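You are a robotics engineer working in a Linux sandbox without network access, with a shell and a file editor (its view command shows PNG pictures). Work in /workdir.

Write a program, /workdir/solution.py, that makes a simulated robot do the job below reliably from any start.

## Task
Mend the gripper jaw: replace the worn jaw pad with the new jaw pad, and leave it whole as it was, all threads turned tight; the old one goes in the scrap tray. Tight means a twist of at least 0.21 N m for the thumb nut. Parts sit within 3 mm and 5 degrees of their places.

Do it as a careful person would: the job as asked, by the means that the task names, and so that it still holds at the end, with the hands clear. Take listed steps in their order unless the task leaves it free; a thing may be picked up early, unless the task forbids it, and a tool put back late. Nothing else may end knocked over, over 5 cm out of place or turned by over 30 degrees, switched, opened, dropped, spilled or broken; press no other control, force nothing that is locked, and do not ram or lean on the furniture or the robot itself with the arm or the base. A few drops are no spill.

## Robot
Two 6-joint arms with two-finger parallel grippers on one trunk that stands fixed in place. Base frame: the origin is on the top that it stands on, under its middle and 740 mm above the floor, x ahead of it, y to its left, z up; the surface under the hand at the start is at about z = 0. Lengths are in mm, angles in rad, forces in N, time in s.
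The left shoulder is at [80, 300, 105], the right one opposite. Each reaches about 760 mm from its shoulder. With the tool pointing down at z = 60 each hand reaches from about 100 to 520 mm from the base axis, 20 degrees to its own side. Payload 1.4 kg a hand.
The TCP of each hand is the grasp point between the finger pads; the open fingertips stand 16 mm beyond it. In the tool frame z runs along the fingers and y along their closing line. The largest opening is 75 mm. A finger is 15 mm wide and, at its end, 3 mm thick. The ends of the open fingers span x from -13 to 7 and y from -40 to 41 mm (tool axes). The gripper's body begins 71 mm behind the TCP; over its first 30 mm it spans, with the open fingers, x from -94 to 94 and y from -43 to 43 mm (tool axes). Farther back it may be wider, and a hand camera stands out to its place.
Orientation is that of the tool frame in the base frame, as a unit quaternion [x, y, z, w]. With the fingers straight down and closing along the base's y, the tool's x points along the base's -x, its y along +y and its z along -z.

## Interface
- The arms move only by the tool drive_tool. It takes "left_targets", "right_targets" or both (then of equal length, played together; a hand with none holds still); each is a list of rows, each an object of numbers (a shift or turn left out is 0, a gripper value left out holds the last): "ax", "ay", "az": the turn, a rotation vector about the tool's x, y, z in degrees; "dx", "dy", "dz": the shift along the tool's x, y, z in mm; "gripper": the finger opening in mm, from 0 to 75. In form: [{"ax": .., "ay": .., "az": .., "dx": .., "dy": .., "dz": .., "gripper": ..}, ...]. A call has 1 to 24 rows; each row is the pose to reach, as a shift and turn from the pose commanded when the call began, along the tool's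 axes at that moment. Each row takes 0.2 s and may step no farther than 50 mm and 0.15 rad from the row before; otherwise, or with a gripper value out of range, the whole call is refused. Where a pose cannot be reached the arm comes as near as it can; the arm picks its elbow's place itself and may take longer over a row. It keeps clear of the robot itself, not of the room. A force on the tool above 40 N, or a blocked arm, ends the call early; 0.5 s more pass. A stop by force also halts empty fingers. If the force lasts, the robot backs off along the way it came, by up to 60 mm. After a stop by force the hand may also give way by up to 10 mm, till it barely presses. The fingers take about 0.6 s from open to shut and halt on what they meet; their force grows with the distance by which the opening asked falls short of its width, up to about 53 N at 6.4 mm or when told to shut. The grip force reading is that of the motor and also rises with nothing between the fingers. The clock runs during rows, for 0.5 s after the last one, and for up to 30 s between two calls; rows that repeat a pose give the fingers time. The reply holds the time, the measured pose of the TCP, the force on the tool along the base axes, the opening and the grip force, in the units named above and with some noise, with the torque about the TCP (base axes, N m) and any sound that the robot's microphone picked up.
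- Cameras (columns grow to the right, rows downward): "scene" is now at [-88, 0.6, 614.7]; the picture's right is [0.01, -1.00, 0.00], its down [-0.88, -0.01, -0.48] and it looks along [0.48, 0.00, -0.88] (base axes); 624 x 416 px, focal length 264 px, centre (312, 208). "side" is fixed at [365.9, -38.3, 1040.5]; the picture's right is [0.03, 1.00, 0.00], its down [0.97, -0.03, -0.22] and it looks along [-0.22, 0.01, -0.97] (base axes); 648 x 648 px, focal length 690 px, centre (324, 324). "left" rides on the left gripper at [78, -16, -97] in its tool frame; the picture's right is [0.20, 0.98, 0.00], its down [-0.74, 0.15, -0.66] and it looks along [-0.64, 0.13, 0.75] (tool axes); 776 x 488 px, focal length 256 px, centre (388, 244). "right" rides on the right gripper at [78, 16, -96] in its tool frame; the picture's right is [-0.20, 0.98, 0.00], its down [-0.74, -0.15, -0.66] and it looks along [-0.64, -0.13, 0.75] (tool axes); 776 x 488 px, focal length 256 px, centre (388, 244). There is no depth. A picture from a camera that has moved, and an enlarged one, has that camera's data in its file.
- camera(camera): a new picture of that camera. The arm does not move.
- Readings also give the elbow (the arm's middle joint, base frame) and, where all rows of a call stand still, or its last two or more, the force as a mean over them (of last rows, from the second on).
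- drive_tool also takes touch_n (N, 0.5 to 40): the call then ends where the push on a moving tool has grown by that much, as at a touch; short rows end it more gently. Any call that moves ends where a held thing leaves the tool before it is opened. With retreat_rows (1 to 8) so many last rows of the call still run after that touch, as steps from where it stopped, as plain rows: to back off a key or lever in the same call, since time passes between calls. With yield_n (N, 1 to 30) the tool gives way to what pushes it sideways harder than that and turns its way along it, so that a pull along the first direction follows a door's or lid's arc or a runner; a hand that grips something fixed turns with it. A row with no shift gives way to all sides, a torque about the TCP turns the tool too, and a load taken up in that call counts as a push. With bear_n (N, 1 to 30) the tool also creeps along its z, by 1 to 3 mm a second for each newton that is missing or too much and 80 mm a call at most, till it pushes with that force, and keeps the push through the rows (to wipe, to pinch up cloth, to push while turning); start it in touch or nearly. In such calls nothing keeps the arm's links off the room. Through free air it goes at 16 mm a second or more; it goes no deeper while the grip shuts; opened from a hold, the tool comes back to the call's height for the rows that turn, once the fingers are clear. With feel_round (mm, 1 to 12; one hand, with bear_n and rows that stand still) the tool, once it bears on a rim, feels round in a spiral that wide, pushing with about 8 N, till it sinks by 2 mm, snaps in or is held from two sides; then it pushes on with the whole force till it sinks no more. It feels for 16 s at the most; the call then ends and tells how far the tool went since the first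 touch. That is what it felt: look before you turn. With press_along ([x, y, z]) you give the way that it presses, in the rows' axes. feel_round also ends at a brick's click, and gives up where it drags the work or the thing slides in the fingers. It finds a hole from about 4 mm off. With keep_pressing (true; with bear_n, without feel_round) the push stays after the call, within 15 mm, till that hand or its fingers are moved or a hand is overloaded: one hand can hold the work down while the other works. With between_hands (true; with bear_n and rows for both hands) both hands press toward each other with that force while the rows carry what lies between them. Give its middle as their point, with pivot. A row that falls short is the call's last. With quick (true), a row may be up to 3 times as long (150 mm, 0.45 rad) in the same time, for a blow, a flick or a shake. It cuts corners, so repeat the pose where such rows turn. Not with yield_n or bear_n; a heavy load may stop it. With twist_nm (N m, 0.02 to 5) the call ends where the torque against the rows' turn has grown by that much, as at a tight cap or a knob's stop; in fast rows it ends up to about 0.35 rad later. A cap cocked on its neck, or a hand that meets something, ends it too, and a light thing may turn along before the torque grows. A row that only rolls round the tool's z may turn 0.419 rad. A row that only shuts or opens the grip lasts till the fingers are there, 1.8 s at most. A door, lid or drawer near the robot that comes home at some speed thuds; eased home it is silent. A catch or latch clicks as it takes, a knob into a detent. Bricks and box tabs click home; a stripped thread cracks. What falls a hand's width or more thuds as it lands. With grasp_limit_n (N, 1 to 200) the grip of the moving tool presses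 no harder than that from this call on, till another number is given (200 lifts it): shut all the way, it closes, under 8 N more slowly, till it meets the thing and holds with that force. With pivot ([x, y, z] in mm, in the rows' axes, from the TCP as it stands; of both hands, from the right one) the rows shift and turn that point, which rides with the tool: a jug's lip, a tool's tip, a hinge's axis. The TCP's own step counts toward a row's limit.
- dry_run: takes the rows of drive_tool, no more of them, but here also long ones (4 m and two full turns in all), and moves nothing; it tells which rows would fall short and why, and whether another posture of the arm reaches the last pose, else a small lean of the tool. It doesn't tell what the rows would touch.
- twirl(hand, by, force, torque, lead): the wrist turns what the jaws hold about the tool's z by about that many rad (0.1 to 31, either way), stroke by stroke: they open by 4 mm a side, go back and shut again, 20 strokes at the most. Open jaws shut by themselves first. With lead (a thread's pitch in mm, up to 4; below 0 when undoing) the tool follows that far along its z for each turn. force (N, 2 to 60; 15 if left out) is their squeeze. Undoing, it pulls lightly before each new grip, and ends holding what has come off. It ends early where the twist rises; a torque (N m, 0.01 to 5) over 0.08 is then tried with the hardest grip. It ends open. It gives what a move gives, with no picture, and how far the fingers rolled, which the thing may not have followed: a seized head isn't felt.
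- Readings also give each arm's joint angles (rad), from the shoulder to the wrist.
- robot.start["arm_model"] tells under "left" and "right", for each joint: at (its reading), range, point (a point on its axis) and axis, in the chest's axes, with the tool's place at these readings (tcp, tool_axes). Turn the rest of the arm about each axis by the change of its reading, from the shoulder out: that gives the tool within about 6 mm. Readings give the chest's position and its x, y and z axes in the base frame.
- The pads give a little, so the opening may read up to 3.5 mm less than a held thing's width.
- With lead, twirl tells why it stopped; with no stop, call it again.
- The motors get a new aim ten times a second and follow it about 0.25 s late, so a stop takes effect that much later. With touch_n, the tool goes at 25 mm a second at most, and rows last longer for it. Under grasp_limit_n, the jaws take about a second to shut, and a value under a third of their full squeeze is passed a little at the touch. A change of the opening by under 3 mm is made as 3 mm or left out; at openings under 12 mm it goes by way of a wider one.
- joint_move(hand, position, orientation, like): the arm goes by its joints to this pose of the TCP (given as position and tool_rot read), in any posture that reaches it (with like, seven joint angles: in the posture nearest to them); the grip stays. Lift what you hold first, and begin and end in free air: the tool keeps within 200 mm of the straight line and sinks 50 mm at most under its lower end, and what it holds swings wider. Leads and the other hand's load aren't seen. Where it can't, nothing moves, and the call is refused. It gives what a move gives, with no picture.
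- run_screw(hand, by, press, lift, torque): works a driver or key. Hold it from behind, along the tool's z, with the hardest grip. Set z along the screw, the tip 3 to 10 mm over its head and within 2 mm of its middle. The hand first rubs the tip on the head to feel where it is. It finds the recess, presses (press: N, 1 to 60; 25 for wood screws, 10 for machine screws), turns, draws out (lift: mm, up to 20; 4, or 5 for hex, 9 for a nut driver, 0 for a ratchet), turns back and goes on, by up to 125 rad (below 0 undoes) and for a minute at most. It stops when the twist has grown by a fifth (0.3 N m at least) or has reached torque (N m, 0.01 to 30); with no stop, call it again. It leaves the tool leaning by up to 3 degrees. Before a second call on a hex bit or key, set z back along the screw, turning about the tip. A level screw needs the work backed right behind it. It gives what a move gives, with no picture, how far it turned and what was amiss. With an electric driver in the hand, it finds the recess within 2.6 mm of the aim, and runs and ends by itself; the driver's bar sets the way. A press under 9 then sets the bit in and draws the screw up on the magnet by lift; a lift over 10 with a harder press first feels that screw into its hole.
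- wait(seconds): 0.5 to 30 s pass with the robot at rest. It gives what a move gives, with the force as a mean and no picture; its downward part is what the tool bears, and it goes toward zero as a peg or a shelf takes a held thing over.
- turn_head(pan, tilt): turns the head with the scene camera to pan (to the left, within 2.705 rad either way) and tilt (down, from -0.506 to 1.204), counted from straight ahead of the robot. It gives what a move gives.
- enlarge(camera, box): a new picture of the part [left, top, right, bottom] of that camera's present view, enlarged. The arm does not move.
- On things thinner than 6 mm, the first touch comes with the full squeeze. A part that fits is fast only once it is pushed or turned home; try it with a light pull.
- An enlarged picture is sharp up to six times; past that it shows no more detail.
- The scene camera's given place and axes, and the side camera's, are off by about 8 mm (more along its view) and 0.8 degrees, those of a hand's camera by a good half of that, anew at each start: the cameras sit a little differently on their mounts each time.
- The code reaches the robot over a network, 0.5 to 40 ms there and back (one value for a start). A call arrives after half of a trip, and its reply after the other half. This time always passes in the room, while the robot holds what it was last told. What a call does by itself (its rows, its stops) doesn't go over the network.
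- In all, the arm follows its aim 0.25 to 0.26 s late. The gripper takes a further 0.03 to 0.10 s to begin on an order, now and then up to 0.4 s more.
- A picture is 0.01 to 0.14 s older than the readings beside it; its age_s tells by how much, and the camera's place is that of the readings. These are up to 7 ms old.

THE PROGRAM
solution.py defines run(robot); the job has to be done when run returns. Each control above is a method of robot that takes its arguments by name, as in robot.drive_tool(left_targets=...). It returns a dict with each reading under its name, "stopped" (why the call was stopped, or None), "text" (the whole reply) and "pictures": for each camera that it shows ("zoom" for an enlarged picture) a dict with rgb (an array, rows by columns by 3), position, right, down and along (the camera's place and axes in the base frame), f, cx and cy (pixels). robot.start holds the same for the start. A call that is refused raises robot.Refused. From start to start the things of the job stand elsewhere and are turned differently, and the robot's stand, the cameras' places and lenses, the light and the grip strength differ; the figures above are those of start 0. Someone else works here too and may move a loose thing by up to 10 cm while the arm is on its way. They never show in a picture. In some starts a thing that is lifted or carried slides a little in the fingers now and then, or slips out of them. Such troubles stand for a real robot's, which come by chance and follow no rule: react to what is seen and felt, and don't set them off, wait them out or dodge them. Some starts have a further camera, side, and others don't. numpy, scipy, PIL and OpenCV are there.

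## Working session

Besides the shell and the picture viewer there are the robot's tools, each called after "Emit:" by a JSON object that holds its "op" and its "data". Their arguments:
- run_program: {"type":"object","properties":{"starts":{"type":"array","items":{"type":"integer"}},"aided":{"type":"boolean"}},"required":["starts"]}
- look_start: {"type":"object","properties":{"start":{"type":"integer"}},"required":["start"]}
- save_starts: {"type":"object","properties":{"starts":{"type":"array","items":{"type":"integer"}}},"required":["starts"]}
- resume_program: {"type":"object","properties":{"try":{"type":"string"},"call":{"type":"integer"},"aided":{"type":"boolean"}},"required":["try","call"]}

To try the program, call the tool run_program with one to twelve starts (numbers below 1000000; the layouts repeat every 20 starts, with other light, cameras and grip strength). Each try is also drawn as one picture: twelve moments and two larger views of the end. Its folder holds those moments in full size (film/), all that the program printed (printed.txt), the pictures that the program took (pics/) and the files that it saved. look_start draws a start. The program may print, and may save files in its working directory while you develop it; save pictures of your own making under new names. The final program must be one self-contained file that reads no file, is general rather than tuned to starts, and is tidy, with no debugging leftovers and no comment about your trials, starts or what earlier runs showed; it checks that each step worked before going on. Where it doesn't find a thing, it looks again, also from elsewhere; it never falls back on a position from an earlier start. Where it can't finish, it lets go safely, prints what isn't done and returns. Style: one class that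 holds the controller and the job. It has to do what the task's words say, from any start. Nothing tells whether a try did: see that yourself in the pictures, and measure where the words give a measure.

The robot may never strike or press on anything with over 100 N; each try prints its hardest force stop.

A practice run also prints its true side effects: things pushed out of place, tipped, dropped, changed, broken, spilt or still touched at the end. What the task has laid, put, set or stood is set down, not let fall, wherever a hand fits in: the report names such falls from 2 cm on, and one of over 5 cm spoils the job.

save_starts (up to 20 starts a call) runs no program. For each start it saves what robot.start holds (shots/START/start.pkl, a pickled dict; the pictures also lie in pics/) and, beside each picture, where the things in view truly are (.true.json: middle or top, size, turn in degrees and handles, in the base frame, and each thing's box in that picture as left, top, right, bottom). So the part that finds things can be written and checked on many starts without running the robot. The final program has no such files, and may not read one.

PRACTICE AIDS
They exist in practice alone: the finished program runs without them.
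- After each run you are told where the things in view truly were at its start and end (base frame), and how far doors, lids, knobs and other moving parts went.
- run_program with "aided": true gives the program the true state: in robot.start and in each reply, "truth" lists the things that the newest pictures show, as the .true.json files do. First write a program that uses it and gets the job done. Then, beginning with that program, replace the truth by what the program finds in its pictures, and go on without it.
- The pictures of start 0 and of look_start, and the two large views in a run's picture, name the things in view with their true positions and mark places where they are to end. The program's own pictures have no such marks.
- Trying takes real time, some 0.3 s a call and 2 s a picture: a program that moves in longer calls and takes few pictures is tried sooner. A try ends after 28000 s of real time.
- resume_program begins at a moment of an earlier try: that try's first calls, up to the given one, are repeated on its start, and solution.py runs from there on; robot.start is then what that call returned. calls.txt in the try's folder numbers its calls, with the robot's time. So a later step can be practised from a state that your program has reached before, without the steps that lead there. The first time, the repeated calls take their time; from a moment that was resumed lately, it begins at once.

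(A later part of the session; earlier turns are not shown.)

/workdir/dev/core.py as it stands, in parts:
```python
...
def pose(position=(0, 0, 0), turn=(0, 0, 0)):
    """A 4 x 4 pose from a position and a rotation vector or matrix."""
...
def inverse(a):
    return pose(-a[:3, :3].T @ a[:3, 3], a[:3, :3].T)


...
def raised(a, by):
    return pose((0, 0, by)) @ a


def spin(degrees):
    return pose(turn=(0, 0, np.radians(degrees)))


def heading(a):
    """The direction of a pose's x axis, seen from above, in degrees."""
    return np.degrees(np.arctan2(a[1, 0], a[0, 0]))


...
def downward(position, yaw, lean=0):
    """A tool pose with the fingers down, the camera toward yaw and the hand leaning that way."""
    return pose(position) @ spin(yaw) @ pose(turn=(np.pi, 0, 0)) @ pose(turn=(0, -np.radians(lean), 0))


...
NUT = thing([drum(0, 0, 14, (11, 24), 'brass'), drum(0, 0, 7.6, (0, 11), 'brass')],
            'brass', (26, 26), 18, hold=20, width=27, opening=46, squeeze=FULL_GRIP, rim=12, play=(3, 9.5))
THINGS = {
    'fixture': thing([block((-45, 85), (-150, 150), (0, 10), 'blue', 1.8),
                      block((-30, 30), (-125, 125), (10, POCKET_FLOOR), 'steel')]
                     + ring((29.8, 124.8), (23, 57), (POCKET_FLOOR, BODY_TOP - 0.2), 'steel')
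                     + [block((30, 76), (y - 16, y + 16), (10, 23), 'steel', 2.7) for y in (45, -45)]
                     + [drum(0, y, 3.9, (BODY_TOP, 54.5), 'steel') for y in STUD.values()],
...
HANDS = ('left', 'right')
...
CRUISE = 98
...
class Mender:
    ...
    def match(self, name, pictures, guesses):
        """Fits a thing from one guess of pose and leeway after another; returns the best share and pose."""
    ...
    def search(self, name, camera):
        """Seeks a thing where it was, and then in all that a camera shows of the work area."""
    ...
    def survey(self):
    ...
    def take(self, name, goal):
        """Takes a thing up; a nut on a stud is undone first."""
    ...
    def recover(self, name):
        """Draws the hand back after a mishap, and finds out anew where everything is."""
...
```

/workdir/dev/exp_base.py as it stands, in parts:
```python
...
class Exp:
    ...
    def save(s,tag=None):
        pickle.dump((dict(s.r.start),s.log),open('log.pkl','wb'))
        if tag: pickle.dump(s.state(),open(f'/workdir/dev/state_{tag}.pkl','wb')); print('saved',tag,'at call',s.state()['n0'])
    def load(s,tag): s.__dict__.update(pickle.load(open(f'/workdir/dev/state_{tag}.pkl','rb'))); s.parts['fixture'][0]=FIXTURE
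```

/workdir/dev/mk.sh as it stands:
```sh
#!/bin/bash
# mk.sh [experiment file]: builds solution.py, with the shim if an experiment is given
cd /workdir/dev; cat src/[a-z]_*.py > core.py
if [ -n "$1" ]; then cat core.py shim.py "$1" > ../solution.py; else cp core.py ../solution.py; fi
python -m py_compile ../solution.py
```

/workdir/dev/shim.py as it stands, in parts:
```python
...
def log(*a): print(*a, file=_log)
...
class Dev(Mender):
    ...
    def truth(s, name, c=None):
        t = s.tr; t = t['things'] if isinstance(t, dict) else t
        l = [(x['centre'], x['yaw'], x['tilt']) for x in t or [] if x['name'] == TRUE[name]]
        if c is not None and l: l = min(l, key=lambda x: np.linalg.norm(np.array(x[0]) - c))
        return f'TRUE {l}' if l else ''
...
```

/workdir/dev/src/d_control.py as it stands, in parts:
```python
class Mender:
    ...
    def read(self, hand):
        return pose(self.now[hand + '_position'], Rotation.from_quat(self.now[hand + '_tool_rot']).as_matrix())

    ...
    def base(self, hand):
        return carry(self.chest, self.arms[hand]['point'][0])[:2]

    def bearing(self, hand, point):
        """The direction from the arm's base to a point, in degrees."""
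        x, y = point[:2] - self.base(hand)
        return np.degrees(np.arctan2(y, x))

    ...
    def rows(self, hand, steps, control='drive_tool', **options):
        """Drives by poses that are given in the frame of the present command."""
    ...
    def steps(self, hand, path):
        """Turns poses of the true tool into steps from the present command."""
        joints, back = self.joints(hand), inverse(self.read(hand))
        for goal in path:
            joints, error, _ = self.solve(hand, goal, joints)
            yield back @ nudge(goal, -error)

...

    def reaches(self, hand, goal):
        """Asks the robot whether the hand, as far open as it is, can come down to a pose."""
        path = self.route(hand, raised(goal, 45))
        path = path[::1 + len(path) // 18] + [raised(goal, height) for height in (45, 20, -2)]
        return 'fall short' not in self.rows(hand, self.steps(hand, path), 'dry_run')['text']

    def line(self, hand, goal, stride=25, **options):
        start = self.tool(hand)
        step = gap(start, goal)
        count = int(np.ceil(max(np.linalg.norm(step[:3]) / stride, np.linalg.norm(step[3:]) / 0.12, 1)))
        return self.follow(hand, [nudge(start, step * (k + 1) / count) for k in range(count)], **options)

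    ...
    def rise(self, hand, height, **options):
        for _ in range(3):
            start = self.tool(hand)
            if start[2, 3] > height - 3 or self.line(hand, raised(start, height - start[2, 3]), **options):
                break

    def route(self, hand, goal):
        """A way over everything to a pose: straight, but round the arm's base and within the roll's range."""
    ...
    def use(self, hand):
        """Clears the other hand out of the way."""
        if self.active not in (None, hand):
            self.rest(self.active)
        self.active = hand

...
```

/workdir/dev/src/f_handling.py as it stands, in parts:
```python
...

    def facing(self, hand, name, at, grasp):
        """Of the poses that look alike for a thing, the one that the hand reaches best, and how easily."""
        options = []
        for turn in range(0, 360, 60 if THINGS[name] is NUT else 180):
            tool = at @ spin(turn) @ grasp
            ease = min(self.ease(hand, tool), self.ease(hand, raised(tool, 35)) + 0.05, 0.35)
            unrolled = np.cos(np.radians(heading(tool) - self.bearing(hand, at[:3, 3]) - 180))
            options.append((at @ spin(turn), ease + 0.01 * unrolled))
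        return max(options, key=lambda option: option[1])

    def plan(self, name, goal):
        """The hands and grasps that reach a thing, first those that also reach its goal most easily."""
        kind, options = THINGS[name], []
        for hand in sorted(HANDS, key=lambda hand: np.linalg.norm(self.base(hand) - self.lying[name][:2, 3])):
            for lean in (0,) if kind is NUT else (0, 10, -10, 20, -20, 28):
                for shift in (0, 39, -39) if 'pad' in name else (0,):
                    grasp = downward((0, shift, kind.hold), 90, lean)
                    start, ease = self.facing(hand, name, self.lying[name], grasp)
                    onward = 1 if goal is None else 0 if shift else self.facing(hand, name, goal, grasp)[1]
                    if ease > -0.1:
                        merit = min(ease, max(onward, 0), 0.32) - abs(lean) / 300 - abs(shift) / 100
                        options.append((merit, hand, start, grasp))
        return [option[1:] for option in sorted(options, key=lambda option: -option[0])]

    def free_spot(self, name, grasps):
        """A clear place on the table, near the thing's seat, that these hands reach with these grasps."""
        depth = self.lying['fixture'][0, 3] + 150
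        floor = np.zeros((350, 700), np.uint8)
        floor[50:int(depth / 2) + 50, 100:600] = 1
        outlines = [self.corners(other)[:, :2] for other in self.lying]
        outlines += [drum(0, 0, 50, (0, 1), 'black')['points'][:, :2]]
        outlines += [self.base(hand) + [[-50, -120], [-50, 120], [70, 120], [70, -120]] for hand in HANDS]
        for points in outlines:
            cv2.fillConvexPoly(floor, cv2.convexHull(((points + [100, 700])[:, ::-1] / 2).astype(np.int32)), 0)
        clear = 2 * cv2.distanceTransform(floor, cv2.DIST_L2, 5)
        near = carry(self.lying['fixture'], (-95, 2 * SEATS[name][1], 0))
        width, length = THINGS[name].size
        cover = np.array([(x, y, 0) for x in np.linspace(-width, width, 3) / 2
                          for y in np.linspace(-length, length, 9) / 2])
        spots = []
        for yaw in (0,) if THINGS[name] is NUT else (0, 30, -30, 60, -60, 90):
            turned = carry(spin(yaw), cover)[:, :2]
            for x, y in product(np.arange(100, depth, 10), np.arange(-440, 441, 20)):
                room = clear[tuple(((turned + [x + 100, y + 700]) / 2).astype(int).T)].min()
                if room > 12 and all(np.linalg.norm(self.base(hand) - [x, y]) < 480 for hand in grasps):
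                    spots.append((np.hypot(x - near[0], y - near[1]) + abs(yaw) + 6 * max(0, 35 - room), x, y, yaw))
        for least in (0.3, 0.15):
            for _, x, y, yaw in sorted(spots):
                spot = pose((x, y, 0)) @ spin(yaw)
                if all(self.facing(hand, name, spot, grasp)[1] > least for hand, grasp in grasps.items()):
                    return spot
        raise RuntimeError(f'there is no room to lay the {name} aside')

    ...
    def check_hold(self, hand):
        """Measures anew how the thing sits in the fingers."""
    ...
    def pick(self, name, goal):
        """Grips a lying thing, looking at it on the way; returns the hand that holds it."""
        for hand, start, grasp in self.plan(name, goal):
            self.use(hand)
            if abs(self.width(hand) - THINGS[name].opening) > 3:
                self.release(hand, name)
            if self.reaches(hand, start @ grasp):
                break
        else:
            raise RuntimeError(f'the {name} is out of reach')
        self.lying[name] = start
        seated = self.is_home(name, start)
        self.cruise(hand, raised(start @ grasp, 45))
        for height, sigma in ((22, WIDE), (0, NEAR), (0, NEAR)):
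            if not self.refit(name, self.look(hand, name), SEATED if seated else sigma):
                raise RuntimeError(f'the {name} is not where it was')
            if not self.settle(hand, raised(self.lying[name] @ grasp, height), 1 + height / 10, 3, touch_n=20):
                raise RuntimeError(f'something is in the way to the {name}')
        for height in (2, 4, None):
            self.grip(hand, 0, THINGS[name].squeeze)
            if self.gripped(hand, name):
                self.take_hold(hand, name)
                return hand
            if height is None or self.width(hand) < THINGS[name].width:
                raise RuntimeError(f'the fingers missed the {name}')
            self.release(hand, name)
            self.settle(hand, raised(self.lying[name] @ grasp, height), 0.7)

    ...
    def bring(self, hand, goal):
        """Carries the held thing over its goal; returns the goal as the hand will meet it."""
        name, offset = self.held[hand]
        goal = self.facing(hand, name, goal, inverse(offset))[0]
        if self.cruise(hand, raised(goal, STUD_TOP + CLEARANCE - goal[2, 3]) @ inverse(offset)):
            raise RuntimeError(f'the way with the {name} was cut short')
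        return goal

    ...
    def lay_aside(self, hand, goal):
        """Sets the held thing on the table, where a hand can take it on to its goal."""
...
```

```bash
cd /workdir/dev; python - <<'E'
p='src/f_handling.py'; s=open(p).read()
old=s[s.index("    def plan(self"):s.index("    def free_spot")]
new='''    def plan(self, name, goal):
        """The hands and grasps that reach a thing, first those that also reach its goal most easily."""
        kind, options = THINGS[name], []
        leans, shifts = (0,) if kind is NUT else (0, 10, -10, 20, -20, 28), (0, 39, -39) if 'pad' in name else (0,)
        for hand, lean, shift in product(HANDS, leans, shifts):
            grasp = downward((0, shift, kind.hold), 90, lean)
            onward = 1 if goal is None else 0 if shift else max(0, self.facing(hand, name, goal, grasp)[1])
            for start, ease in self.facings(hand, name, self.lying[name], grasp):
                if ease > -0.1:
                    far = np.linalg.norm(self.base(hand) - start[:2, 3])
                    merit = min(ease, onward, 0.32) + ease / 100 - abs(lean) / 300 - abs(shift) / 100 - far / 50000
                    options.append((merit, hand, start, grasp))
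        return [option[1:] for option in sorted(options, key=lambda option: -option[0])]

'''
s=s.replace(old,new)
old=s[s.index("    def facing(self"):s.index("    def plan(self")]
new='''    def facings(self, hand, name, at, grasp):
        """The poses that look alike for a thing, each with how easily the hand reaches it with this grasp."""
        for turn in range(0, 360, 60 if THINGS[name] is NUT else 180):
            tool = at @ spin(turn) @ grasp
            ease = min(self.ease(hand, tool), self.ease(hand, raised(tool, 35)) + 0.05, 0.35)
            yield at @ spin(turn), ease + 0.01 * np.cos(np.radians(heading(tool) - self.bearing(hand, at[:3, 3]) - 180))

    def facing(self, hand, name, at, grasp):
        return max(self.facings(hand, name, at, grasp), key=lambda option: option[1])

'''
s=s.replace(old,new)
s=s.replace("for hand, start, grasp in self.plan(name, goal):","for margin, (hand, start, grasp) in product((10, 5, 0), self.plan(name, goal)):").replace("self.reaches(hand, start @ grasp)","self.reaches(hand, start @ grasp, margin)")
open(p,'w').write(s)
p='src/d_control.py'; s=open(p).read()
old=s[s.index("    def reaches(self"):s.index("    def line(self")]
new='''    def reaches(self, hand, goal, margin):
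        """Asks the robot whether the hand, as far open as it is, can come down to a pose and all round it."""
        path = self.route(hand, raised(goal, 45))
        path = path[::1 + len(path) // 14] + [raised(goal, 45)]
        path += [pose((x * margin, y * margin, z)) @ goal
                 for z in (20, -2) for x, y in ((1, 0), (0, 1), (-1, 0), (0, -1))]
        return 'fall short' not in self.rows(hand, self.steps(hand, path), 'dry_run')['text']

'''
s=s.replace(old,new); open(p,'w').write(s)
E
cat > x11.py <<'E'
def run(robot):
    s=Dev(robot); s.keep=False; s.anchor=lambda:None
    s.survey(); name='new pad'; ev=[]; tt=0
    try:
        for k in range(22):
            try:
                if not s.held: s.take(name,None); tt-=s.now['t']
                hand,=s.held; z0=inverse(s.held[hand][1])[2,3]
                s.check_hold(hand); z1=inverse(s.held[hand][1])[2,3]
                if z1-z0>2.5: ev.append(f'slide {z1-z0:.1f} k{k} t{s.now["t"]:.0f}')
                if z1>29:
                    s.lay_aside(hand,None); tt+=s.now['t']; s.rise(hand,CRUISE); continue
                sg=np.sign(s.base(hand)[1]); s.use(hand)
                s.bring(hand,pose((260,sg*(330 if k%2 else 230),0))@spin(90*0))
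            except RuntimeError as e:
                ev.append(f'{e} k{k} t{s.now["t"]:.0f}'); s.recover(name); ev.append(s.truth(name))
    except RuntimeError as e: ev.append('END '+str(e))
    log('>>>> events',ev,s.now['t'])
E
./mk.sh x11.py
```

```text
(no output)
```

Emit:
{"op": "run_program", "data": {"starts": [11,5,21,22,23,24,26,28,30,32,36,38], "aided": true}}

```text
start 11: the program crashed; ended at 107 s after 85 calls; force stops 0; side effects: none; picture: runs/025_start11/film.png
truly, at the start (base frame, mm): new jaw pad middle [168.0, 210.0, 13.0], turned 59.0 degrees; clamp frame middle [200.0, -80.0, 38.0], turned -90.0 degrees; thumb nut middle [200.0, 10.0, 55.0], turned -90.0 degrees; thumb nut middle [200.0, -170.0, 55.0], turned -90.0 degrees; worn jaw pad middle [200.0, -80.0, 42.0], turned -90.0 degrees; jaw scrap top [210.0, -370.0, 4.0], turned -90.0 degrees; scrap tray middle [210.0, -370.0, 18.0], turned -90.0 degrees; marker pen middle [570.0, 390.0, 9.0], turned -75.0 degrees; leaflet middle [496.0, -71.0, 133.0], turned -109.0 degrees; folding rule middle [570.0, -560.0, 17.0], turned -97.0 degrees
truly, at the end (base frame, mm): new jaw pad middle [276.0, 319.0, 13.0], turned 101.0 degrees; clamp frame middle [200.0, -80.0, 38.0], turned -90.0 degrees; thumb nut middle [200.0, 10.0, 55.0], turned -90.0 degrees; thumb nut middle [200.0, -170.0, 55.0], turned -90.0 degrees; worn jaw pad middle [200.0, -80.0, 42.0], turned -90.0 degrees; jaw scrap top [210.0, -370.0, 4.0], turned -90.0 degrees; scrap tray middle [210.0, -370.0, 18.0], turned -90.0 degrees; marker pen middle [570.0, 390.0, 9.0], turned -75.0 degrees; folding rule middle [570.0, -560.0, 17.0], turned -97.0 degrees; leaflet middle [496.0, -71.0, 133.0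], turned -109.0 degrees
Traceback (most recent call last):
  File "solution.py", line 1251, in run
    s.lay_aside(hand,None); tt+=s.now['t']; s.rise(hand,CRUISE); continue
    ~~~~~~~~~~~^^^^^^^^^^^
  File "solution.py", line 956, in lay_aside
    self.set_down(hand, self.bring(hand, self.free_spot(name, grasps)))
                        ~~~~~~~~~~^^^^^^^^^^^^^^^^^^^^^^^^^^^^^^^^^^^^
  File "solution.py", line 920, in bring
    raise RuntimeError(f'the way with the {name} was cut short')
RuntimeError: the way with the new pad was cut short

During handling of the above exception, another exception occurred:

Traceback (most recent call last):
  File "solution.py", line 1255, in run
    ev.append(f'{e} k{k} t{s.now["t"]:.0f}'); s.recover(name); ev.append(s.truth(name))
                                              ~~~~~~~~~^^^^^^
  File "solution.py", line 1236, in recover
    log('!!!! mishap', name, sys.exc_info()[1]); s.mark(f'mishap{s.n}')
                                                 ~~~~~~^^^^^^^^^^^^^^^^
  File "solution.py", line 1225, in mark
    pickle.dump(d, open(f'state_{tag}.pkl', 'wb')); log(f'#### {tag} at call {s.n}')
    ~~~~~~~~~~~^^^^^^^^^^^^^^^^^^^^^^^^^^^^^^^^^^^
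AttributeError: Can't get local object 'run.<locals>.<lambda>'

start 5: the program crashed; ended at 39 s after 64 calls; force stops 0; side effects: none; picture: runs/025_start5/film.png
truly, at the start (base frame, mm): new jaw pad middle [72.0, 165.0, 13.0], turned -160.0 degrees; clamp frame middle [250.0, 70.0, 38.0], turned -90.0 degrees; thumb nut middle [250.0, 160.0, 55.0], turned -90.0 degrees; thumb nut middle [250.0, -20.0, 55.0], turned -90.0 degrees; worn jaw pad middle [250.0, 70.0, 42.0], turned -90.0 degrees; jaw scrap top [260.0, -220.0, 4.0], turned -90.0 degrees; scrap tray middle [260.0, -220.0, 18.0], turned -90.0 degrees; leaflet middle [468.0, 127.0, 133.0], turned -77.0 degrees; folding rule middle [620.0, -410.0, 17.0], turned -97.0 degrees; marker pen middle [620.0, 540.0, 9.0], turned -75.0 degrees
truly, at the end (base frame, mm): new jaw pad middle [72.0, 165.0, 13.0], turned -160.0 degrees; clamp frame middle [250.0, 70.0, 38.0], turned -90.0 degrees; thumb nut middle [250.0, 160.0, 55.0], turned -90.0 degrees; thumb nut middle [250.0, -20.0, 55.0], turned -90.0 degrees; worn jaw pad middle [250.0, 70.0, 42.0], turned -90.0 degrees; jaw scrap top [260.0, -220.0, 4.0], turned -90.0 degrees; scrap tray middle [260.0, -220.0, 18.0], turned -90.0 degrees; leaflet middle [468.0, 127.0, 133.0], turned -77.0 degrees; folding rule middle [620.0, -410.0, 17.0], turned -97.0 degrees
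Traceback (most recent call last):
  File "solution.py", line 1246, in run
    if not s.held: s.take(name,None); tt-=s.now['t']
                   ~~~~~~^^^^^^^^^^^
  File "solution.py", line 1106, in take
    hand = self.pick(name, goal)
  File "solution.py", line 899, in pick
    raise RuntimeError(f'something is in the way to the {name}')
RuntimeError: something is in the way to the new pad

During handling of the above exception, another exception occurred:

Traceback (most recent call last):
  File "solution.py", line 1255, in run
    ev.append(f'{e} k{k} t{s.now["t"]:.0f}'); s.recover(name); ev.append(s.truth(name))
                                              ~~~~~~~~~^^^^^^
  File "solution.py", line 1236, in recover
    log('!!!! mishap', name, sys.exc_info()[1]); s.mark(f'mishap{s.n}')
                                                 ~~~~~~^^^^^^^^^^^^^^^^
  File "solution.py", line 1225, in mark
    pickle.dump(d, open(f'state_{tag}.pkl', 'wb')); log(f'#### {tag} at call {s.n}')
    ~~~~~~~~~~~^^^^^^^^^^^^^^^^^^^^^^^^^^^^^^^^^^^
AttributeError: Can't get local object 'run.<locals>.<lambda>'

start 21: the program ran to its end; ended at 153 s after 98 calls; force stops 0; side effects: jaw pad is still touched; picture: runs/025_start21/film.png
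truly, at the start (base frame, mm): new jaw pad middle [254.0, 235.0, 13.0], turned -159.0 degrees; clamp frame middle [300.0, 20.0, 38.0], turned -90.0 degrees; thumb nut middle [300.0, 110.0, 55.0], turned -90.0 degrees; thumb nut middle [300.0, -70.0, 55.0], turned -90.0 degrees; worn jaw pad middle [300.0, 20.0, 42.0], turned -90.0 degrees; jaw scrap top [310.0, -270.0, 4.0], turned -90.0 degrees; scrap tray middle [310.0, -270.0, 18.0], turned -90.0 degrees; leaflet middle [547.0, 66.0, 133.0], turned -94.0 degrees; folding rule middle [670.0, -460.0, 17.0], turned -97.0 degrees; marker pen middle [670.0, 490.0, 9.0], turned -75.0 degrees
truly, at the end (base frame, mm): new jaw pad middle [273.0, 338.0, 83.0], turned -91.0 degrees; clamp frame middle [300.0, 20.0, 38.0], turned -90.0 degrees; thumb nut middle [300.0, 110.0, 55.0], turned -90.0 degrees; thumb nut middle [300.0, -70.0, 55.0], turned -90.0 degrees; worn jaw pad middle [300.0, 20.0, 42.0], turned -90.0 degrees; jaw scrap top [310.0, -270.0, 4.0], turned -90.0 degrees; scrap tray middle [310.0, -270.0, 18.0], turned -90.0 degrees; leaflet middle [547.0, 66.0, 133.0], turned -94.0 degrees; marker pen middle [670.0, 490.0, 9.0], turned -75.0 degrees

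start 22: the program ran to its end; ended at 168 s after 127 calls; force stops 0; side effects: jaw pad is still touched; picture: runs/025_start22/film.png
truly, at the start (base frame, mm): new jaw pad middle [259.0, 240.0, 13.0], turned 96.0 degrees; clamp frame middle [250.0, -30.0, 38.0], turned -90.0 degrees; thumb nut middle [250.0, 60.0, 55.0], turned -90.0 degrees; thumb nut middle [250.0, -120.0, 55.0], turned -90.0 degrees; worn jaw pad middle [250.0, -30.0, 42.0], turned -90.0 degrees; jaw scrap top [260.0, -320.0, 4.0], turned -90.0 degrees; scrap tray middle [260.0, -320.0, 18.0], turned -90.0 degrees; leaflet middle [571.0, -144.0, 133.0], turned -84.0 degrees; marker pen middle [620.0, 440.0, 9.0], turned -75.0 degrees; folding rule middle [620.0, -510.0, 17.0], turned -97.0 degrees
truly, at the end (base frame, mm): new jaw pad middle [269.0, 321.0, 81.0], turned -91.0 degrees; clamp frame middle [250.0, -30.0, 38.0], turned -90.0 degrees; thumb nut middle [250.0, 60.0, 55.0], turned -90.0 degrees; thumb nut middle [250.0, -120.0, 55.0], turned -90.0 degrees; worn jaw pad middle [250.0, -30.0, 42.0], turned -90.0 degrees; jaw scrap top [260.0, -320.0, 4.0], turned -90.0 degrees; scrap tray middle [260.0, -320.0, 18.0], turned -90.0 degrees; marker pen middle [620.0, 440.0, 9.0], turned -75.0 degrees; folding rule middle [620.0, -510.0, 17.0], turned -97.0 degrees

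start 23: the program ran to its end; ended at 151 s after 100 calls; force stops 0; side effects: jaw pad is still touched; picture: runs/025_start23/film.png
truly, at the start (base frame, mm): new jaw pad middle [318.0, 277.0, 13.0], turned -13.0 degrees; clamp frame middle [250.0, -30.0, 38.0], turned -90.0 degrees; thumb nut middle [250.0, 60.0, 55.0], turned -90.0 degrees; thumb nut middle [250.0, -120.0, 55.0], turned -90.0 degrees; worn jaw pad middle [250.0, -30.0, 42.0], turned -90.0 degrees; jaw scrap top [260.0, -320.0, 4.0], turned -90.0 degrees; scrap tray middle [260.0, -320.0, 18.0], turned -90.0 degrees; marker pen middle [620.0, 440.0, 9.0], turned -75.0 degrees; leaflet middle [572.0, -55.0, 133.0], turned -84.0 degrees; folding rule middle [620.0, -510.0, 17.0], turned -97.0 degrees
truly, at the end (base frame, mm): new jaw pad middle [273.0, 341.0, 82.0], turned 89.0 degrees; clamp frame middle [250.0, -30.0, 38.0], turned -90.0 degrees; thumb nut middle [250.0, 60.0, 55.0], turned -90.0 degrees; thumb nut middle [250.0, -120.0, 55.0], turned -90.0 degrees; worn jaw pad middle [250.0, -30.0, 42.0], turned -90.0 degrees; jaw scrap top [260.0, -320.0, 4.0], turned -90.0 degrees; scrap tray middle [260.0, -320.0, 18.0], turned -90.0 degrees; marker pen middle [620.0, 440.0, 9.0], turned -75.0 degrees; folding rule middle [620.0, -510.0, 17.0], turned -97.0 degrees

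start 24: the program ran to its end; ended at 150 s after 97 calls; force stops 0; side effects: jaw pad is still touched; picture: runs/025_start24/film.png
truly, at the start (base frame, mm): new jaw pad middle [265.0, 325.0, 13.0], turned 172.0 degrees; clamp frame middle [300.0, 20.0, 38.0], turned -90.0 degrees; thumb nut middle [300.0, 110.0, 55.0], turned -90.0 degrees; thumb nut middle [300.0, -70.0, 55.0], turned -90.0 degrees; worn jaw pad middle [300.0, 20.0, 42.0], turned -90.0 degrees; jaw scrap top [310.0, -270.0, 4.0], turned -90.0 degrees; scrap tray middle [310.0, -270.0, 18.0], turned -90.0 degrees; leaflet middle [536.0, -52.0, 133.0], turned -82.0 degrees; folding rule middle [670.0, -460.0, 17.0], turned -97.0 degrees; marker pen middle [670.0, 490.0, 9.0], turned -75.0 degrees
truly, at the end (base frame, mm): new jaw pad middle [251.0, 335.0, 84.0], turned -91.0 degrees; clamp frame middle [300.0, 20.0, 38.0], turned -90.0 degrees; thumb nut middle [300.0, 110.0, 55.0], turned -90.0 degrees; thumb nut middle [300.0, -70.0, 55.0], turned -90.0 degrees; worn jaw pad middle [300.0, 20.0, 42.0], turned -90.0 degrees; jaw scrap top [310.0, -270.0, 4.0], turned -90.0 degrees; scrap tray middle [310.0, -270.0, 18.0], turned -90.0 degrees

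start 26: the program ran to its end; ended at 151 s after 100 calls; force stops 0; side effects: jaw pad is still touched; picture: runs/025_start26/film.png
truly, at the start (base frame, mm): new jaw pad middle [192.0, 176.0, 13.0], turned -81.0 degrees; clamp frame middle [300.0, -80.0, 38.0], turned -90.0 degrees; thumb nut middle [300.0, 10.0, 55.0], turned -90.0 degrees; thumb nut middle [300.0, -170.0, 55.0], turned -90.0 degrees; worn jaw pad middle [300.0, -80.0, 42.0], turned -90.0 degrees; jaw scrap top [310.0, -370.0, 4.0], turned -90.0 degrees; scrap tray middle [310.0, -370.0, 18.0], turned -90.0 degrees; marker pen middle [670.0, 390.0, 9.0], turned -75.0 degrees; leaflet middle [620.0, -35.0, 133.0], turned -85.0 degrees; folding rule middle [670.0, -560.0, 17.0], turned -97.0 degrees
truly, at the end (base frame, mm): new jaw pad middle [260.0, 327.0, 80.0], turned 90.0 degrees; clamp frame middle [300.0, -80.0, 38.0], turned -90.0 degrees; thumb nut middle [300.0, 10.0, 55.0], turned -90.0 degrees; thumb nut middle [300.0, -170.0, 55.0], turned -90.0 degrees; worn jaw pad middle [300.0, -80.0, 42.0], turned -90.0 degrees; jaw scrap top [310.0, -370.0, 4.0], turned -90.0 degrees; scrap tray middle [310.0, -370.0, 18.0], turned -90.0 degrees; marker pen middle [670.0, 390.0, 9.0], turned -75.0 degrees

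start 28: the program ran to its end; ended at 189 s after 135 calls; force stops 0; side effects: jaw pad is still touched; picture: runs/025_start28/film.png
truly, at the start (base frame, mm): new jaw pad middle [234.0, 214.0, 13.0], turned -3.0 degrees; clamp frame middle [250.0, -80.0, 38.0], turned -90.0 degrees; thumb nut middle [250.0, 10.0, 55.0], turned -90.0 degrees; thumb nut middle [250.0, -170.0, 55.0], turned -90.0 degrees; worn jaw pad middle [250.0, -80.0, 42.0], turned -90.0 degrees; jaw scrap top [260.0, -370.0, 4.0], turned -90.0 degrees; scrap tray middle [260.0, -370.0, 18.0], turned -90.0 degrees; marker pen middle [620.0, 390.0, 9.0], turned -75.0 degrees; leaflet middle [565.0, -57.0, 133.0], turned -79.0 degrees; folding rule middle [620.0, -560.0, 17.0], turned -97.0 degrees
truly, at the end (base frame, mm): new jaw pad middle [273.0, -343.0, 84.0], turned 91.0 degrees; clamp frame middle [250.0, -80.0, 38.0], turned -90.0 degrees; thumb nut middle [250.0, 10.0, 55.0], turned -90.0 degrees; thumb nut middle [250.0, -170.0, 55.0], turned -90.0 degrees; worn jaw pad middle [250.0, -80.0, 42.0], turned -90.0 degrees; jaw scrap top [260.0, -370.0, 4.0], turned -90.0 degrees; scrap tray middle [260.0, -370.0, 18.0], turned -90.0 degrees; leaflet middle [565.0, -57.0, 133.0], turned -79.0 degrees; folding rule middle [620.0, -560.0, 17.0], turned -97.0 degrees; marker pen middle [620.0, 390.0, 9.0], turned -75.0 degrees

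start 30: the program crashed; ended at 67 s after 58 calls; force stops 0; side effects: none; picture: runs/025_start30/film.png
truly, at the start (base frame, mm): new jaw pad middle [270.0, 237.0, 13.0], turned 124.0 degrees; clamp frame middle [250.0, -30.0, 38.0], turned -90.0 degrees; thumb nut middle [250.0, 60.0, 55.0], turned -90.0 degrees; thumb nut middle [250.0, -120.0, 55.0], turned -90.0 degrees; worn jaw pad middle [250.0, -30.0, 42.0], turned -90.0 degrees; jaw scrap top [260.0, -320.0, 4.0], turned -90.0 degrees; scrap tray middle [260.0, -320.0, 18.0], turned -90.0 degrees; leaflet middle [504.0, 96.0, 133.0], turned -86.0 degrees; marker pen middle [620.0, 440.0, 9.0], turned -75.0 degrees; folding rule middle [620.0, -510.0, 17.0], turned -97.0 degrees
truly, at the end (base frame, mm): new jaw pad middle [264.0, 251.0, 13.0], turned 147.0 degrees; clamp frame middle [250.0, -30.0, 38.0], turned -90.0 degrees; thumb nut middle [250.0, 60.0, 55.0], turned -90.0 degrees; thumb nut middle [250.0, -120.0, 55.0], turned -90.0 degrees; worn jaw pad middle [250.0, -30.0, 42.0], turned -90.0 degrees; jaw scrap top [260.0, -320.0, 4.0], turned -90.0 degrees; scrap tray middle [260.0, -320.0, 18.0], turned -90.0 degrees; leaflet middle [504.0, 96.0, 133.0], turned -86.0 degrees; marker pen middle [620.0, 440.0, 9.0], turned -75.0 degrees; folding rule middle [620.0, -510.0, 17.0], turned -97.0 degrees
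Traceback (most recent call last):
  File "solution.py", line 1253, in run
    s.bring(hand,pose((260,sg*(330 if k%2 else 230),0))@spin(90*0))
    ~~~~~~~^^^^^^^^^^^^^^^^^^^^^^^^^^^^^^^^^^^^^^^^^^^^^^^^^^^^^^^^
  File "solution.py", line 920, in bring
    raise RuntimeError(f'the way with the {name} was cut short')
RuntimeError: the way with the new pad was cut short

During handling of the above exception, another exception occurred:

Traceback (most recent call last):
  File "solution.py", line 1255, in run
    ev.append(f'{e} k{k} t{s.now["t"]:.0f}'); s.recover(name); ev.append(s.truth(name))
                                              ~~~~~~~~~^^^^^^
  File "solution.py", line 1236, in recover
    log('!!!! mishap', name, sys.exc_info()[1]); s.mark(f'mishap{s.n}')
                                                 ~~~~~~^^^^^^^^^^^^^^^^
  File "solution.py", line 1225, in mark
    pickle.dump(d, open(f'state_{tag}.pkl', 'wb')); log(f'#### {tag} at call {s.n}')
    ~~~~~~~~~~~^^^^^^^^^^^^^^^^^^^^^^^^^^^^^^^^^^^
AttributeError: Can't get local object 'run.<locals>.<lambda>'

start 32: the program ran to its end; ended at 150 s after 99 calls; force stops 0; side effects: jaw pad is still touched; picture: runs/025_start32/film.png
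truly, at the start (base frame, mm): new jaw pad middle [194.0, 197.0, 13.0], turned -89.0 degrees; clamp frame middle [300.0, 20.0, 38.0], turned -90.0 degrees; thumb nut middle [300.0, 110.0, 55.0], turned -90.0 degrees; thumb nut middle [300.0, -70.0, 55.0], turned -90.0 degrees; worn jaw pad middle [300.0, 20.0, 42.0], turned -90.0 degrees; jaw scrap top [310.0, -270.0, 4.0], turned -90.0 degrees; scrap tray middle [310.0, -270.0, 18.0], turned -90.0 degrees; folding rule middle [670.0, -460.0, 17.0], turned -97.0 degrees; leaflet middle [583.0, 2.0, 133.0], turned -105.0 degrees; marker pen middle [670.0, 490.0, 9.0], turned -75.0 degrees
truly, at the end (base frame, mm): new jaw pad middle [265.0, 337.0, 87.0], turned 89.0 degrees; clamp frame middle [300.0, 20.0, 38.0], turned -90.0 degrees; thumb nut middle [300.0, 110.0, 55.0], turned -90.0 degrees; thumb nut middle [300.0, -70.0, 55.0], turned -90.0 degrees; worn jaw pad middle [300.0, 20.0, 42.0], turned -90.0 degrees; jaw scrap top [310.0, -270.0, 4.0], turned -90.0 degrees; scrap tray middle [310.0, -270.0, 18.0], turned -90.0 degrees; marker pen middle [670.0, 490.0, 9.0], turned -75.0 degrees

start 36: the program crashed; ended at 20 s after 28 calls; force stops 0; side effects: none; picture: runs/025_start36/film.png
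truly, at the start (base frame, mm): new jaw pad middle [271.0, 207.0, 13.0], turned -23.0 degrees; clamp frame middle [300.0, -80.0, 38.0], turned -90.0 degrees; thumb nut middle [300.0, 10.0, 55.0], turned -90.0 degrees; thumb nut middle [300.0, -170.0, 55.0], turned -90.0 degrees; worn jaw pad middle [300.0, -80.0, 42.0], turned -90.0 degrees; jaw scrap top [310.0, -370.0, 4.0], turned -90.0 degrees; scrap tray middle [310.0, -370.0, 18.0], turned -90.0 degrees; leaflet middle [549.0, 40.0, 133.0], turned -100.0 degrees; marker pen middle [670.0, 390.0, 9.0], turned -75.0 degrees; folding rule middle [670.0, -560.0, 17.0], turned -97.0 degrees
truly, at the end (base frame, mm): new jaw pad middle [217.0, 250.0, 13.0], turned -24.0 degrees; clamp frame middle [300.0, -80.0, 38.0], turned -90.0 degrees; thumb nut middle [300.0, 10.0, 55.0], turned -90.0 degrees; thumb nut middle [300.0, -170.0, 55.0], turned -90.0 degrees; worn jaw pad middle [300.0, -80.0, 42.0], turned -90.0 degrees; jaw scrap top [310.0, -370.0, 4.0], turned -90.0 degrees; scrap tray middle [310.0, -370.0, 18.0], turned -90.0 degrees; leaflet middle [549.0, 40.0, 133.0], turned -100.0 degrees; marker pen middle [670.0, 390.0, 9.0], turned -75.0 degrees
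Traceback (most recent call last):
  File "solution.py", line 1246, in run
    if not s.held: s.take(name,None); tt-=s.now['t']
                   ~~~~~~^^^^^^^^^^^
  File "solution.py", line 1106, in take
    hand = self.pick(name, goal)
  File "solution.py", line 897, in pick
    raise RuntimeError(f'the {name} is not where it was')
RuntimeError: the new pad is not where it was

During handling of the above exception, another exception occurred:

Traceback (most recent call last):
  File "solution.py", line 1255, in run
    ev.append(f'{e} k{k} t{s.now["t"]:.0f}'); s.recover(name); ev.append(s.truth(name))
                                              ~~~~~~~~~^^^^^^
  File "solution.py", line 1236, in recover
    log('!!!! mishap', name, sys.exc_info()[1]); s.mark(f'mishap{s.n}')
                                                 ~~~~~~^^^^^^^^^^^^^^^^
  File "solution.py", line 1225, in mark
    pickle.dump(d, open(f'state_{tag}.pkl', 'wb')); log(f'#### {tag} at call {s.n}')
    ~~~~~~~~~~~^^^^^^^^^^^^^^^^^^^^^^^^^^^^^^^^^^^
AttributeError: Can't get local object 'run.<locals>.<lambda>'

start 38: the program ran to its end; ended at 153 s after 99 calls; force stops 0; side effects: jaw pad is still touched; picture: runs/025_start38/film.png
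truly, at the start (base frame, mm): new jaw pad middle [276.0, 300.0, 13.0], turned -38.0 degrees; clamp frame middle [250.0, -30.0, 38.0], turned -90.0 degrees; thumb nut middle [250.0, 60.0, 55.0], turned -90.0 degrees; thumb nut middle [250.0, -120.0, 55.0], turned -90.0 degrees; worn jaw pad middle [250.0, -30.0, 42.0], turned -90.0 degrees; jaw scrap top [260.0, -320.0, 4.0], turned -90.0 degrees; scrap tray middle [260.0, -320.0, 18.0], turned -90.0 degrees; marker pen middle [620.0, 440.0, 9.0], turned -75.0 degrees; leaflet middle [579.0, 46.0, 133.0], turned -91.0 degrees; folding rule middle [620.0, -510.0, 17.0], turned -97.0 degrees
truly, at the end (base frame, mm): new jaw pad middle [262.0, 323.0, 79.0], turned 90.0 degrees; clamp frame middle [250.0, -30.0, 38.0], turned -90.0 degrees; thumb nut middle [250.0, 60.0, 55.0], turned -90.0 degrees; thumb nut middle [250.0, -120.0, 55.0], turned -90.0 degrees; worn jaw pad middle [250.0, -30.0, 42.0], turned -90.0 degrees; jaw scrap top [260.0, -320.0, 4.0], turned -90.0 degrees; scrap tray middle [260.0, -320.0, 18.0], turned -90.0 degrees; marker pen middle [620.0, 440.0, 9.0], turned -75.0 degrees; leaflet middle [579.0, 46.0, 133.0], turned -91.0 degrees; folding rule middle [620.0, -510.0, 17.0], turned -97.0 degrees
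```

```bash
cd /workdir/runs; grep ">>>> events" 025_*/log.txt | cut -c1-700
```

```text
025_start21/log.txt:>>>> events [] 153.0
025_start22/log.txt:>>>> events ['slide 3.2 k12 t92', 'slide 5.8 k19 t134'] 168.4
025_start23/log.txt:>>>> events [] 150.8
025_start24/log.txt:>>>> events [] 150.1
025_start26/log.txt:>>>> events [] 150.9
025_start28/log.txt:>>>> events ['slide 7.3 k15 t114'] 189.5
025_start32/log.txt:>>>> events ['slide 2.8 k6 t58'] 150.4
025_start38/log.txt:>>>> events [] 153.4
```

```bash
cd /workdir/runs; for s in 11 22 28 30 32; do echo == $s; python - $s <<'E'
import re,sys
t=0;out=[]
for l in open(f'025_start{sys.argv[1]}/log.txt'):
    m=re.match(r'\d+ t(\d+) (\S+).* at \[(.*?)\].* w ([\d.]+)(.*)',l)
    if m:
        t=m[1]; w=float(m[4]); z=float(m[3].split()[2])
        if 'left the tool' in l: out.append(f'OUT t{t}')
        if 'grip<pick' in l: out.append(f'GRIP t{t}')
    m=re.search(r'fit new pad share ([\d.]+).*centre \[(.*?)\] tilt \[(.*?)\]',l)
    if m and t and w<30: out.append(f't{t}:{z-float(m[2].split()[2]):.1f}')
print(' '.join(out))
E
done; echo; grep -v "fit fixture" 025_start36/log.txt | tail -8 | cut -c1-220;  grep -v "fit fixture" 025_start5/log.txt | tail -9 | sed -E 's/ x[0-9]+//; s/ F \[.*\] w/ w/; s/ sd \[[^]]*\]//' | cut -c1-260
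```

```text
== 11
GRIP t30 t32:9.0 t38:9.7 t45:9.0 t51:6.6 t56:9.0 t62:8.4 t68:9.0 t74:8.8 t80:9.0 t85:8.7 t91:9.0 t97:13.6 t103:21.2 OUT t107
== 22
GRIP t25 t26:9.4 t28:7.4 t34:8.1 t39:8.1 t45:8.1 t51:8.1 t57:8.1 t63:8.1 t69:8.1 t74:8.3 t80:8.2 t86:8.1 t92:11.4 t99:11.3 t105:11.5 t110:11.3 t116:11.5 t122:11.3 t128:11.5 t134:17.2 t139:17.4 t142:18.2 GRIP t156 t158:7.9 t162:9.0
== 28
GRIP t28 t29:9.0 t33:8.7 t39:8.9 t45:8.9 t51:8.9 t56:8.9 t62:9.0 t68:9.0 t74:9.0 t79:8.8 t86:9.0 t91:9.0 t97:9.0 t103:8.8 t109:9.0 t114:16.3 t120:16.6 t123:16.6 GRIP t150 t152:7.7 t156:5.4 t163:7.7 t169:8.0 t169:8.1 t177:7.7 t183:7.8 t183:7.9
== 30
GRIP t27 t29:7.3 t31:7.4 t37:7.7 t42:9.9 t49:10.2 t55:13.6 t62:13.8 OUT t67
== 32
GRIP t26 t27:8.5 t29:6.8 t36:8.6 t41:8.2 t47:8.6 t53:8.1 t58:11.5 t64:11.6 t70:11.5 t76:11.4 t81:11.6 t87:11.3 t93:11.6 t99:11.8 t105:11.6 t110:11.4 t116:11.6 t122:11.2 t128:11.6 t133:11.5 t139:11.6 t145:11.7

      [20] fit new pad share 0.98 moved [ 0.51  0.3  -0.78] [ 0.09 -0.26 -0.09] sd [0.79 0.63 1.44] centre [273.91 213.15   7.7 ] tilt [-0.54 -0.28] yaw 67.0 TRUE ([271.0, 207.0, 13.0], -23.0, 0)
21 t16 grip<release<pick l x1 {'grasp_limit_n': 200, 'g': 42} at [200.61 464.14 113.26] yaw -130 F [1.0, 1.1, -0.3] M [0.02, 0.03, -0.01] w 42.0 
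22 dry_run every row is in reach
23 t18 cruise<pick<take l x11  at [273.41 213.27  65.01] yaw 158 F [2.6, 0.1, 2.2] M [0.03, 0.14, -0.05] w 42.0 
      [25] fit new pad share 0.72 moved [-7.32  1.45  2.95] [ 0.07  0.52 -0.12] sd [0.08 0.12 0.35] centre [266.7  214.59  10.65] tilt [-0.03 -0.36] yaw 66.9 TRUE ([259.0, 217.0, 13.0], -24.0, 0)
26 t20 line<settle<pick l x2 {'touch_n': 20} at [264.96 215.54  42.61] yaw 157 F [0.7, 0.6, 0.1] M [-0.02, 0.02, 0.0] w 42.0 
      [28] fit new pad share 0.43 moved [ 6.72 13.9  -0.34] [-0.09 -0.1  -0.73] sd [0.22 0.19 0.68] centre [273.4  228.51  10.31] tilt [-0.13 -0.27] yaw 66.1 TRUE ([217.0, 250.0, 13.0], -24.0, 0)
!!!! mishap new pad the new pad is not where it was
56 dry_run right hand would fall short: row 12, 13, 14, 15, 16, 17, 18, 19 (row 12: the arm would meet the robot's body; short by 27.0 mm and 0.0 rad; no clear p
57 dry_run right hand would fall short: row 8, 9, 10, 11, 12, 13, 14, 15, 16, 17, 18, 19, 20, 21 (row 8: the arm would meet the robot's body; short by 8.0 mm and
58 t27 cruise<rest<use r  at [ 198.42 -464.73  115.07] yaw 130 w 42.2 
59 dry_run every row is in reach
60 t32 cruise<pick<take l  at [222.09 239.77  98.8 ] yaw 127 w 42.2 
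61 t37 cruise<pick<take l  at [ 27.   162.11  71.28] yaw 20 w 42.2 
      [63] fit new pad share 0.68 moved [  4.68 -20.56   6.94] [-1.18  2.18  0.25] centre [ 72.22 153.09  14.49] tilt [1.71 1.42] yaw -69.9 TRUE ([72.0, 165.0, 13.0], -160.0, 0)
64 t40 line<settle<pick l {'touch_n': 20} at [ 31.41 166.87  70.1 ] yaw 21 w 42.2 stopped in row 2 (left hand): the force on the tool changed by as much as was asked (hand on the robot's body); the commanded pose now lies on the row
!!!! mishap new pad something is in the way to the new pad
```

```bash
cd /workdir/runs; ls 025_start5/film | tail -3; grep -E "^6[0-4] " 025_start5/log.txt | cut -c1-420; tail -5 025_start5/calls.txt | cut -c1-600; python - <<'E'
import json,glob
t=json.load(open(glob.glob('/workdir/shots/0/pics/*scene.true.json')[0])); print(t[0] if isinstance(t,list) else t['things'][0])
from PIL import Image
f=sorted(glob.glob('/workdir/runs/025_start5/film/*'))[-1]; im=Image.open(f); print(f,im.size); im.save('/tmp/a.png')
E
```

```text
09_32s.png
10_39s.png
11_39s.png
60 t32 cruise<pick<take l x22  at [222.09 239.77  98.8 ] yaw 127 F [-0.6, 2.0, -0.4] M [0.0, 0.04, -0.02] w 42.2 
61 t37 cruise<pick<take l x20  at [ 27.   162.11  71.28] yaw 20 F [-0.7, -3.6, 16.6] M [0.49, 0.17, 0.02] w 42.2 
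64 t40 line<settle<pick l x2 {'touch_n': 20} at [ 31.41 166.87  70.1 ] yaw 21 F [0.2, 0.8, 3.7] M [0.17, 0.01, -0.01] w 42.2 stopped in row 2 (left hand): the force on the tool changed by as much as was asked (hand on the robot's body); the commanded pose now lies on the row
60 32.4 s drive_tool
61 37.0 s drive_tool
62 37.1 s camera
63 37.1 s enlarge
64 39.5 s drive_tool
{'name': 'new jaw pad', 'centre': [252.0, 298.0, 13.0], 'size': [112.0, 44.0, 26.0], 'yaw': -57.0, 'tilt': 0, 'foot_top_z': [0.0, 26.0], 'box': [180, 195, 225, 228]}
/workdir/runs/025_start5/film/11_39s.png (640, 400)
```

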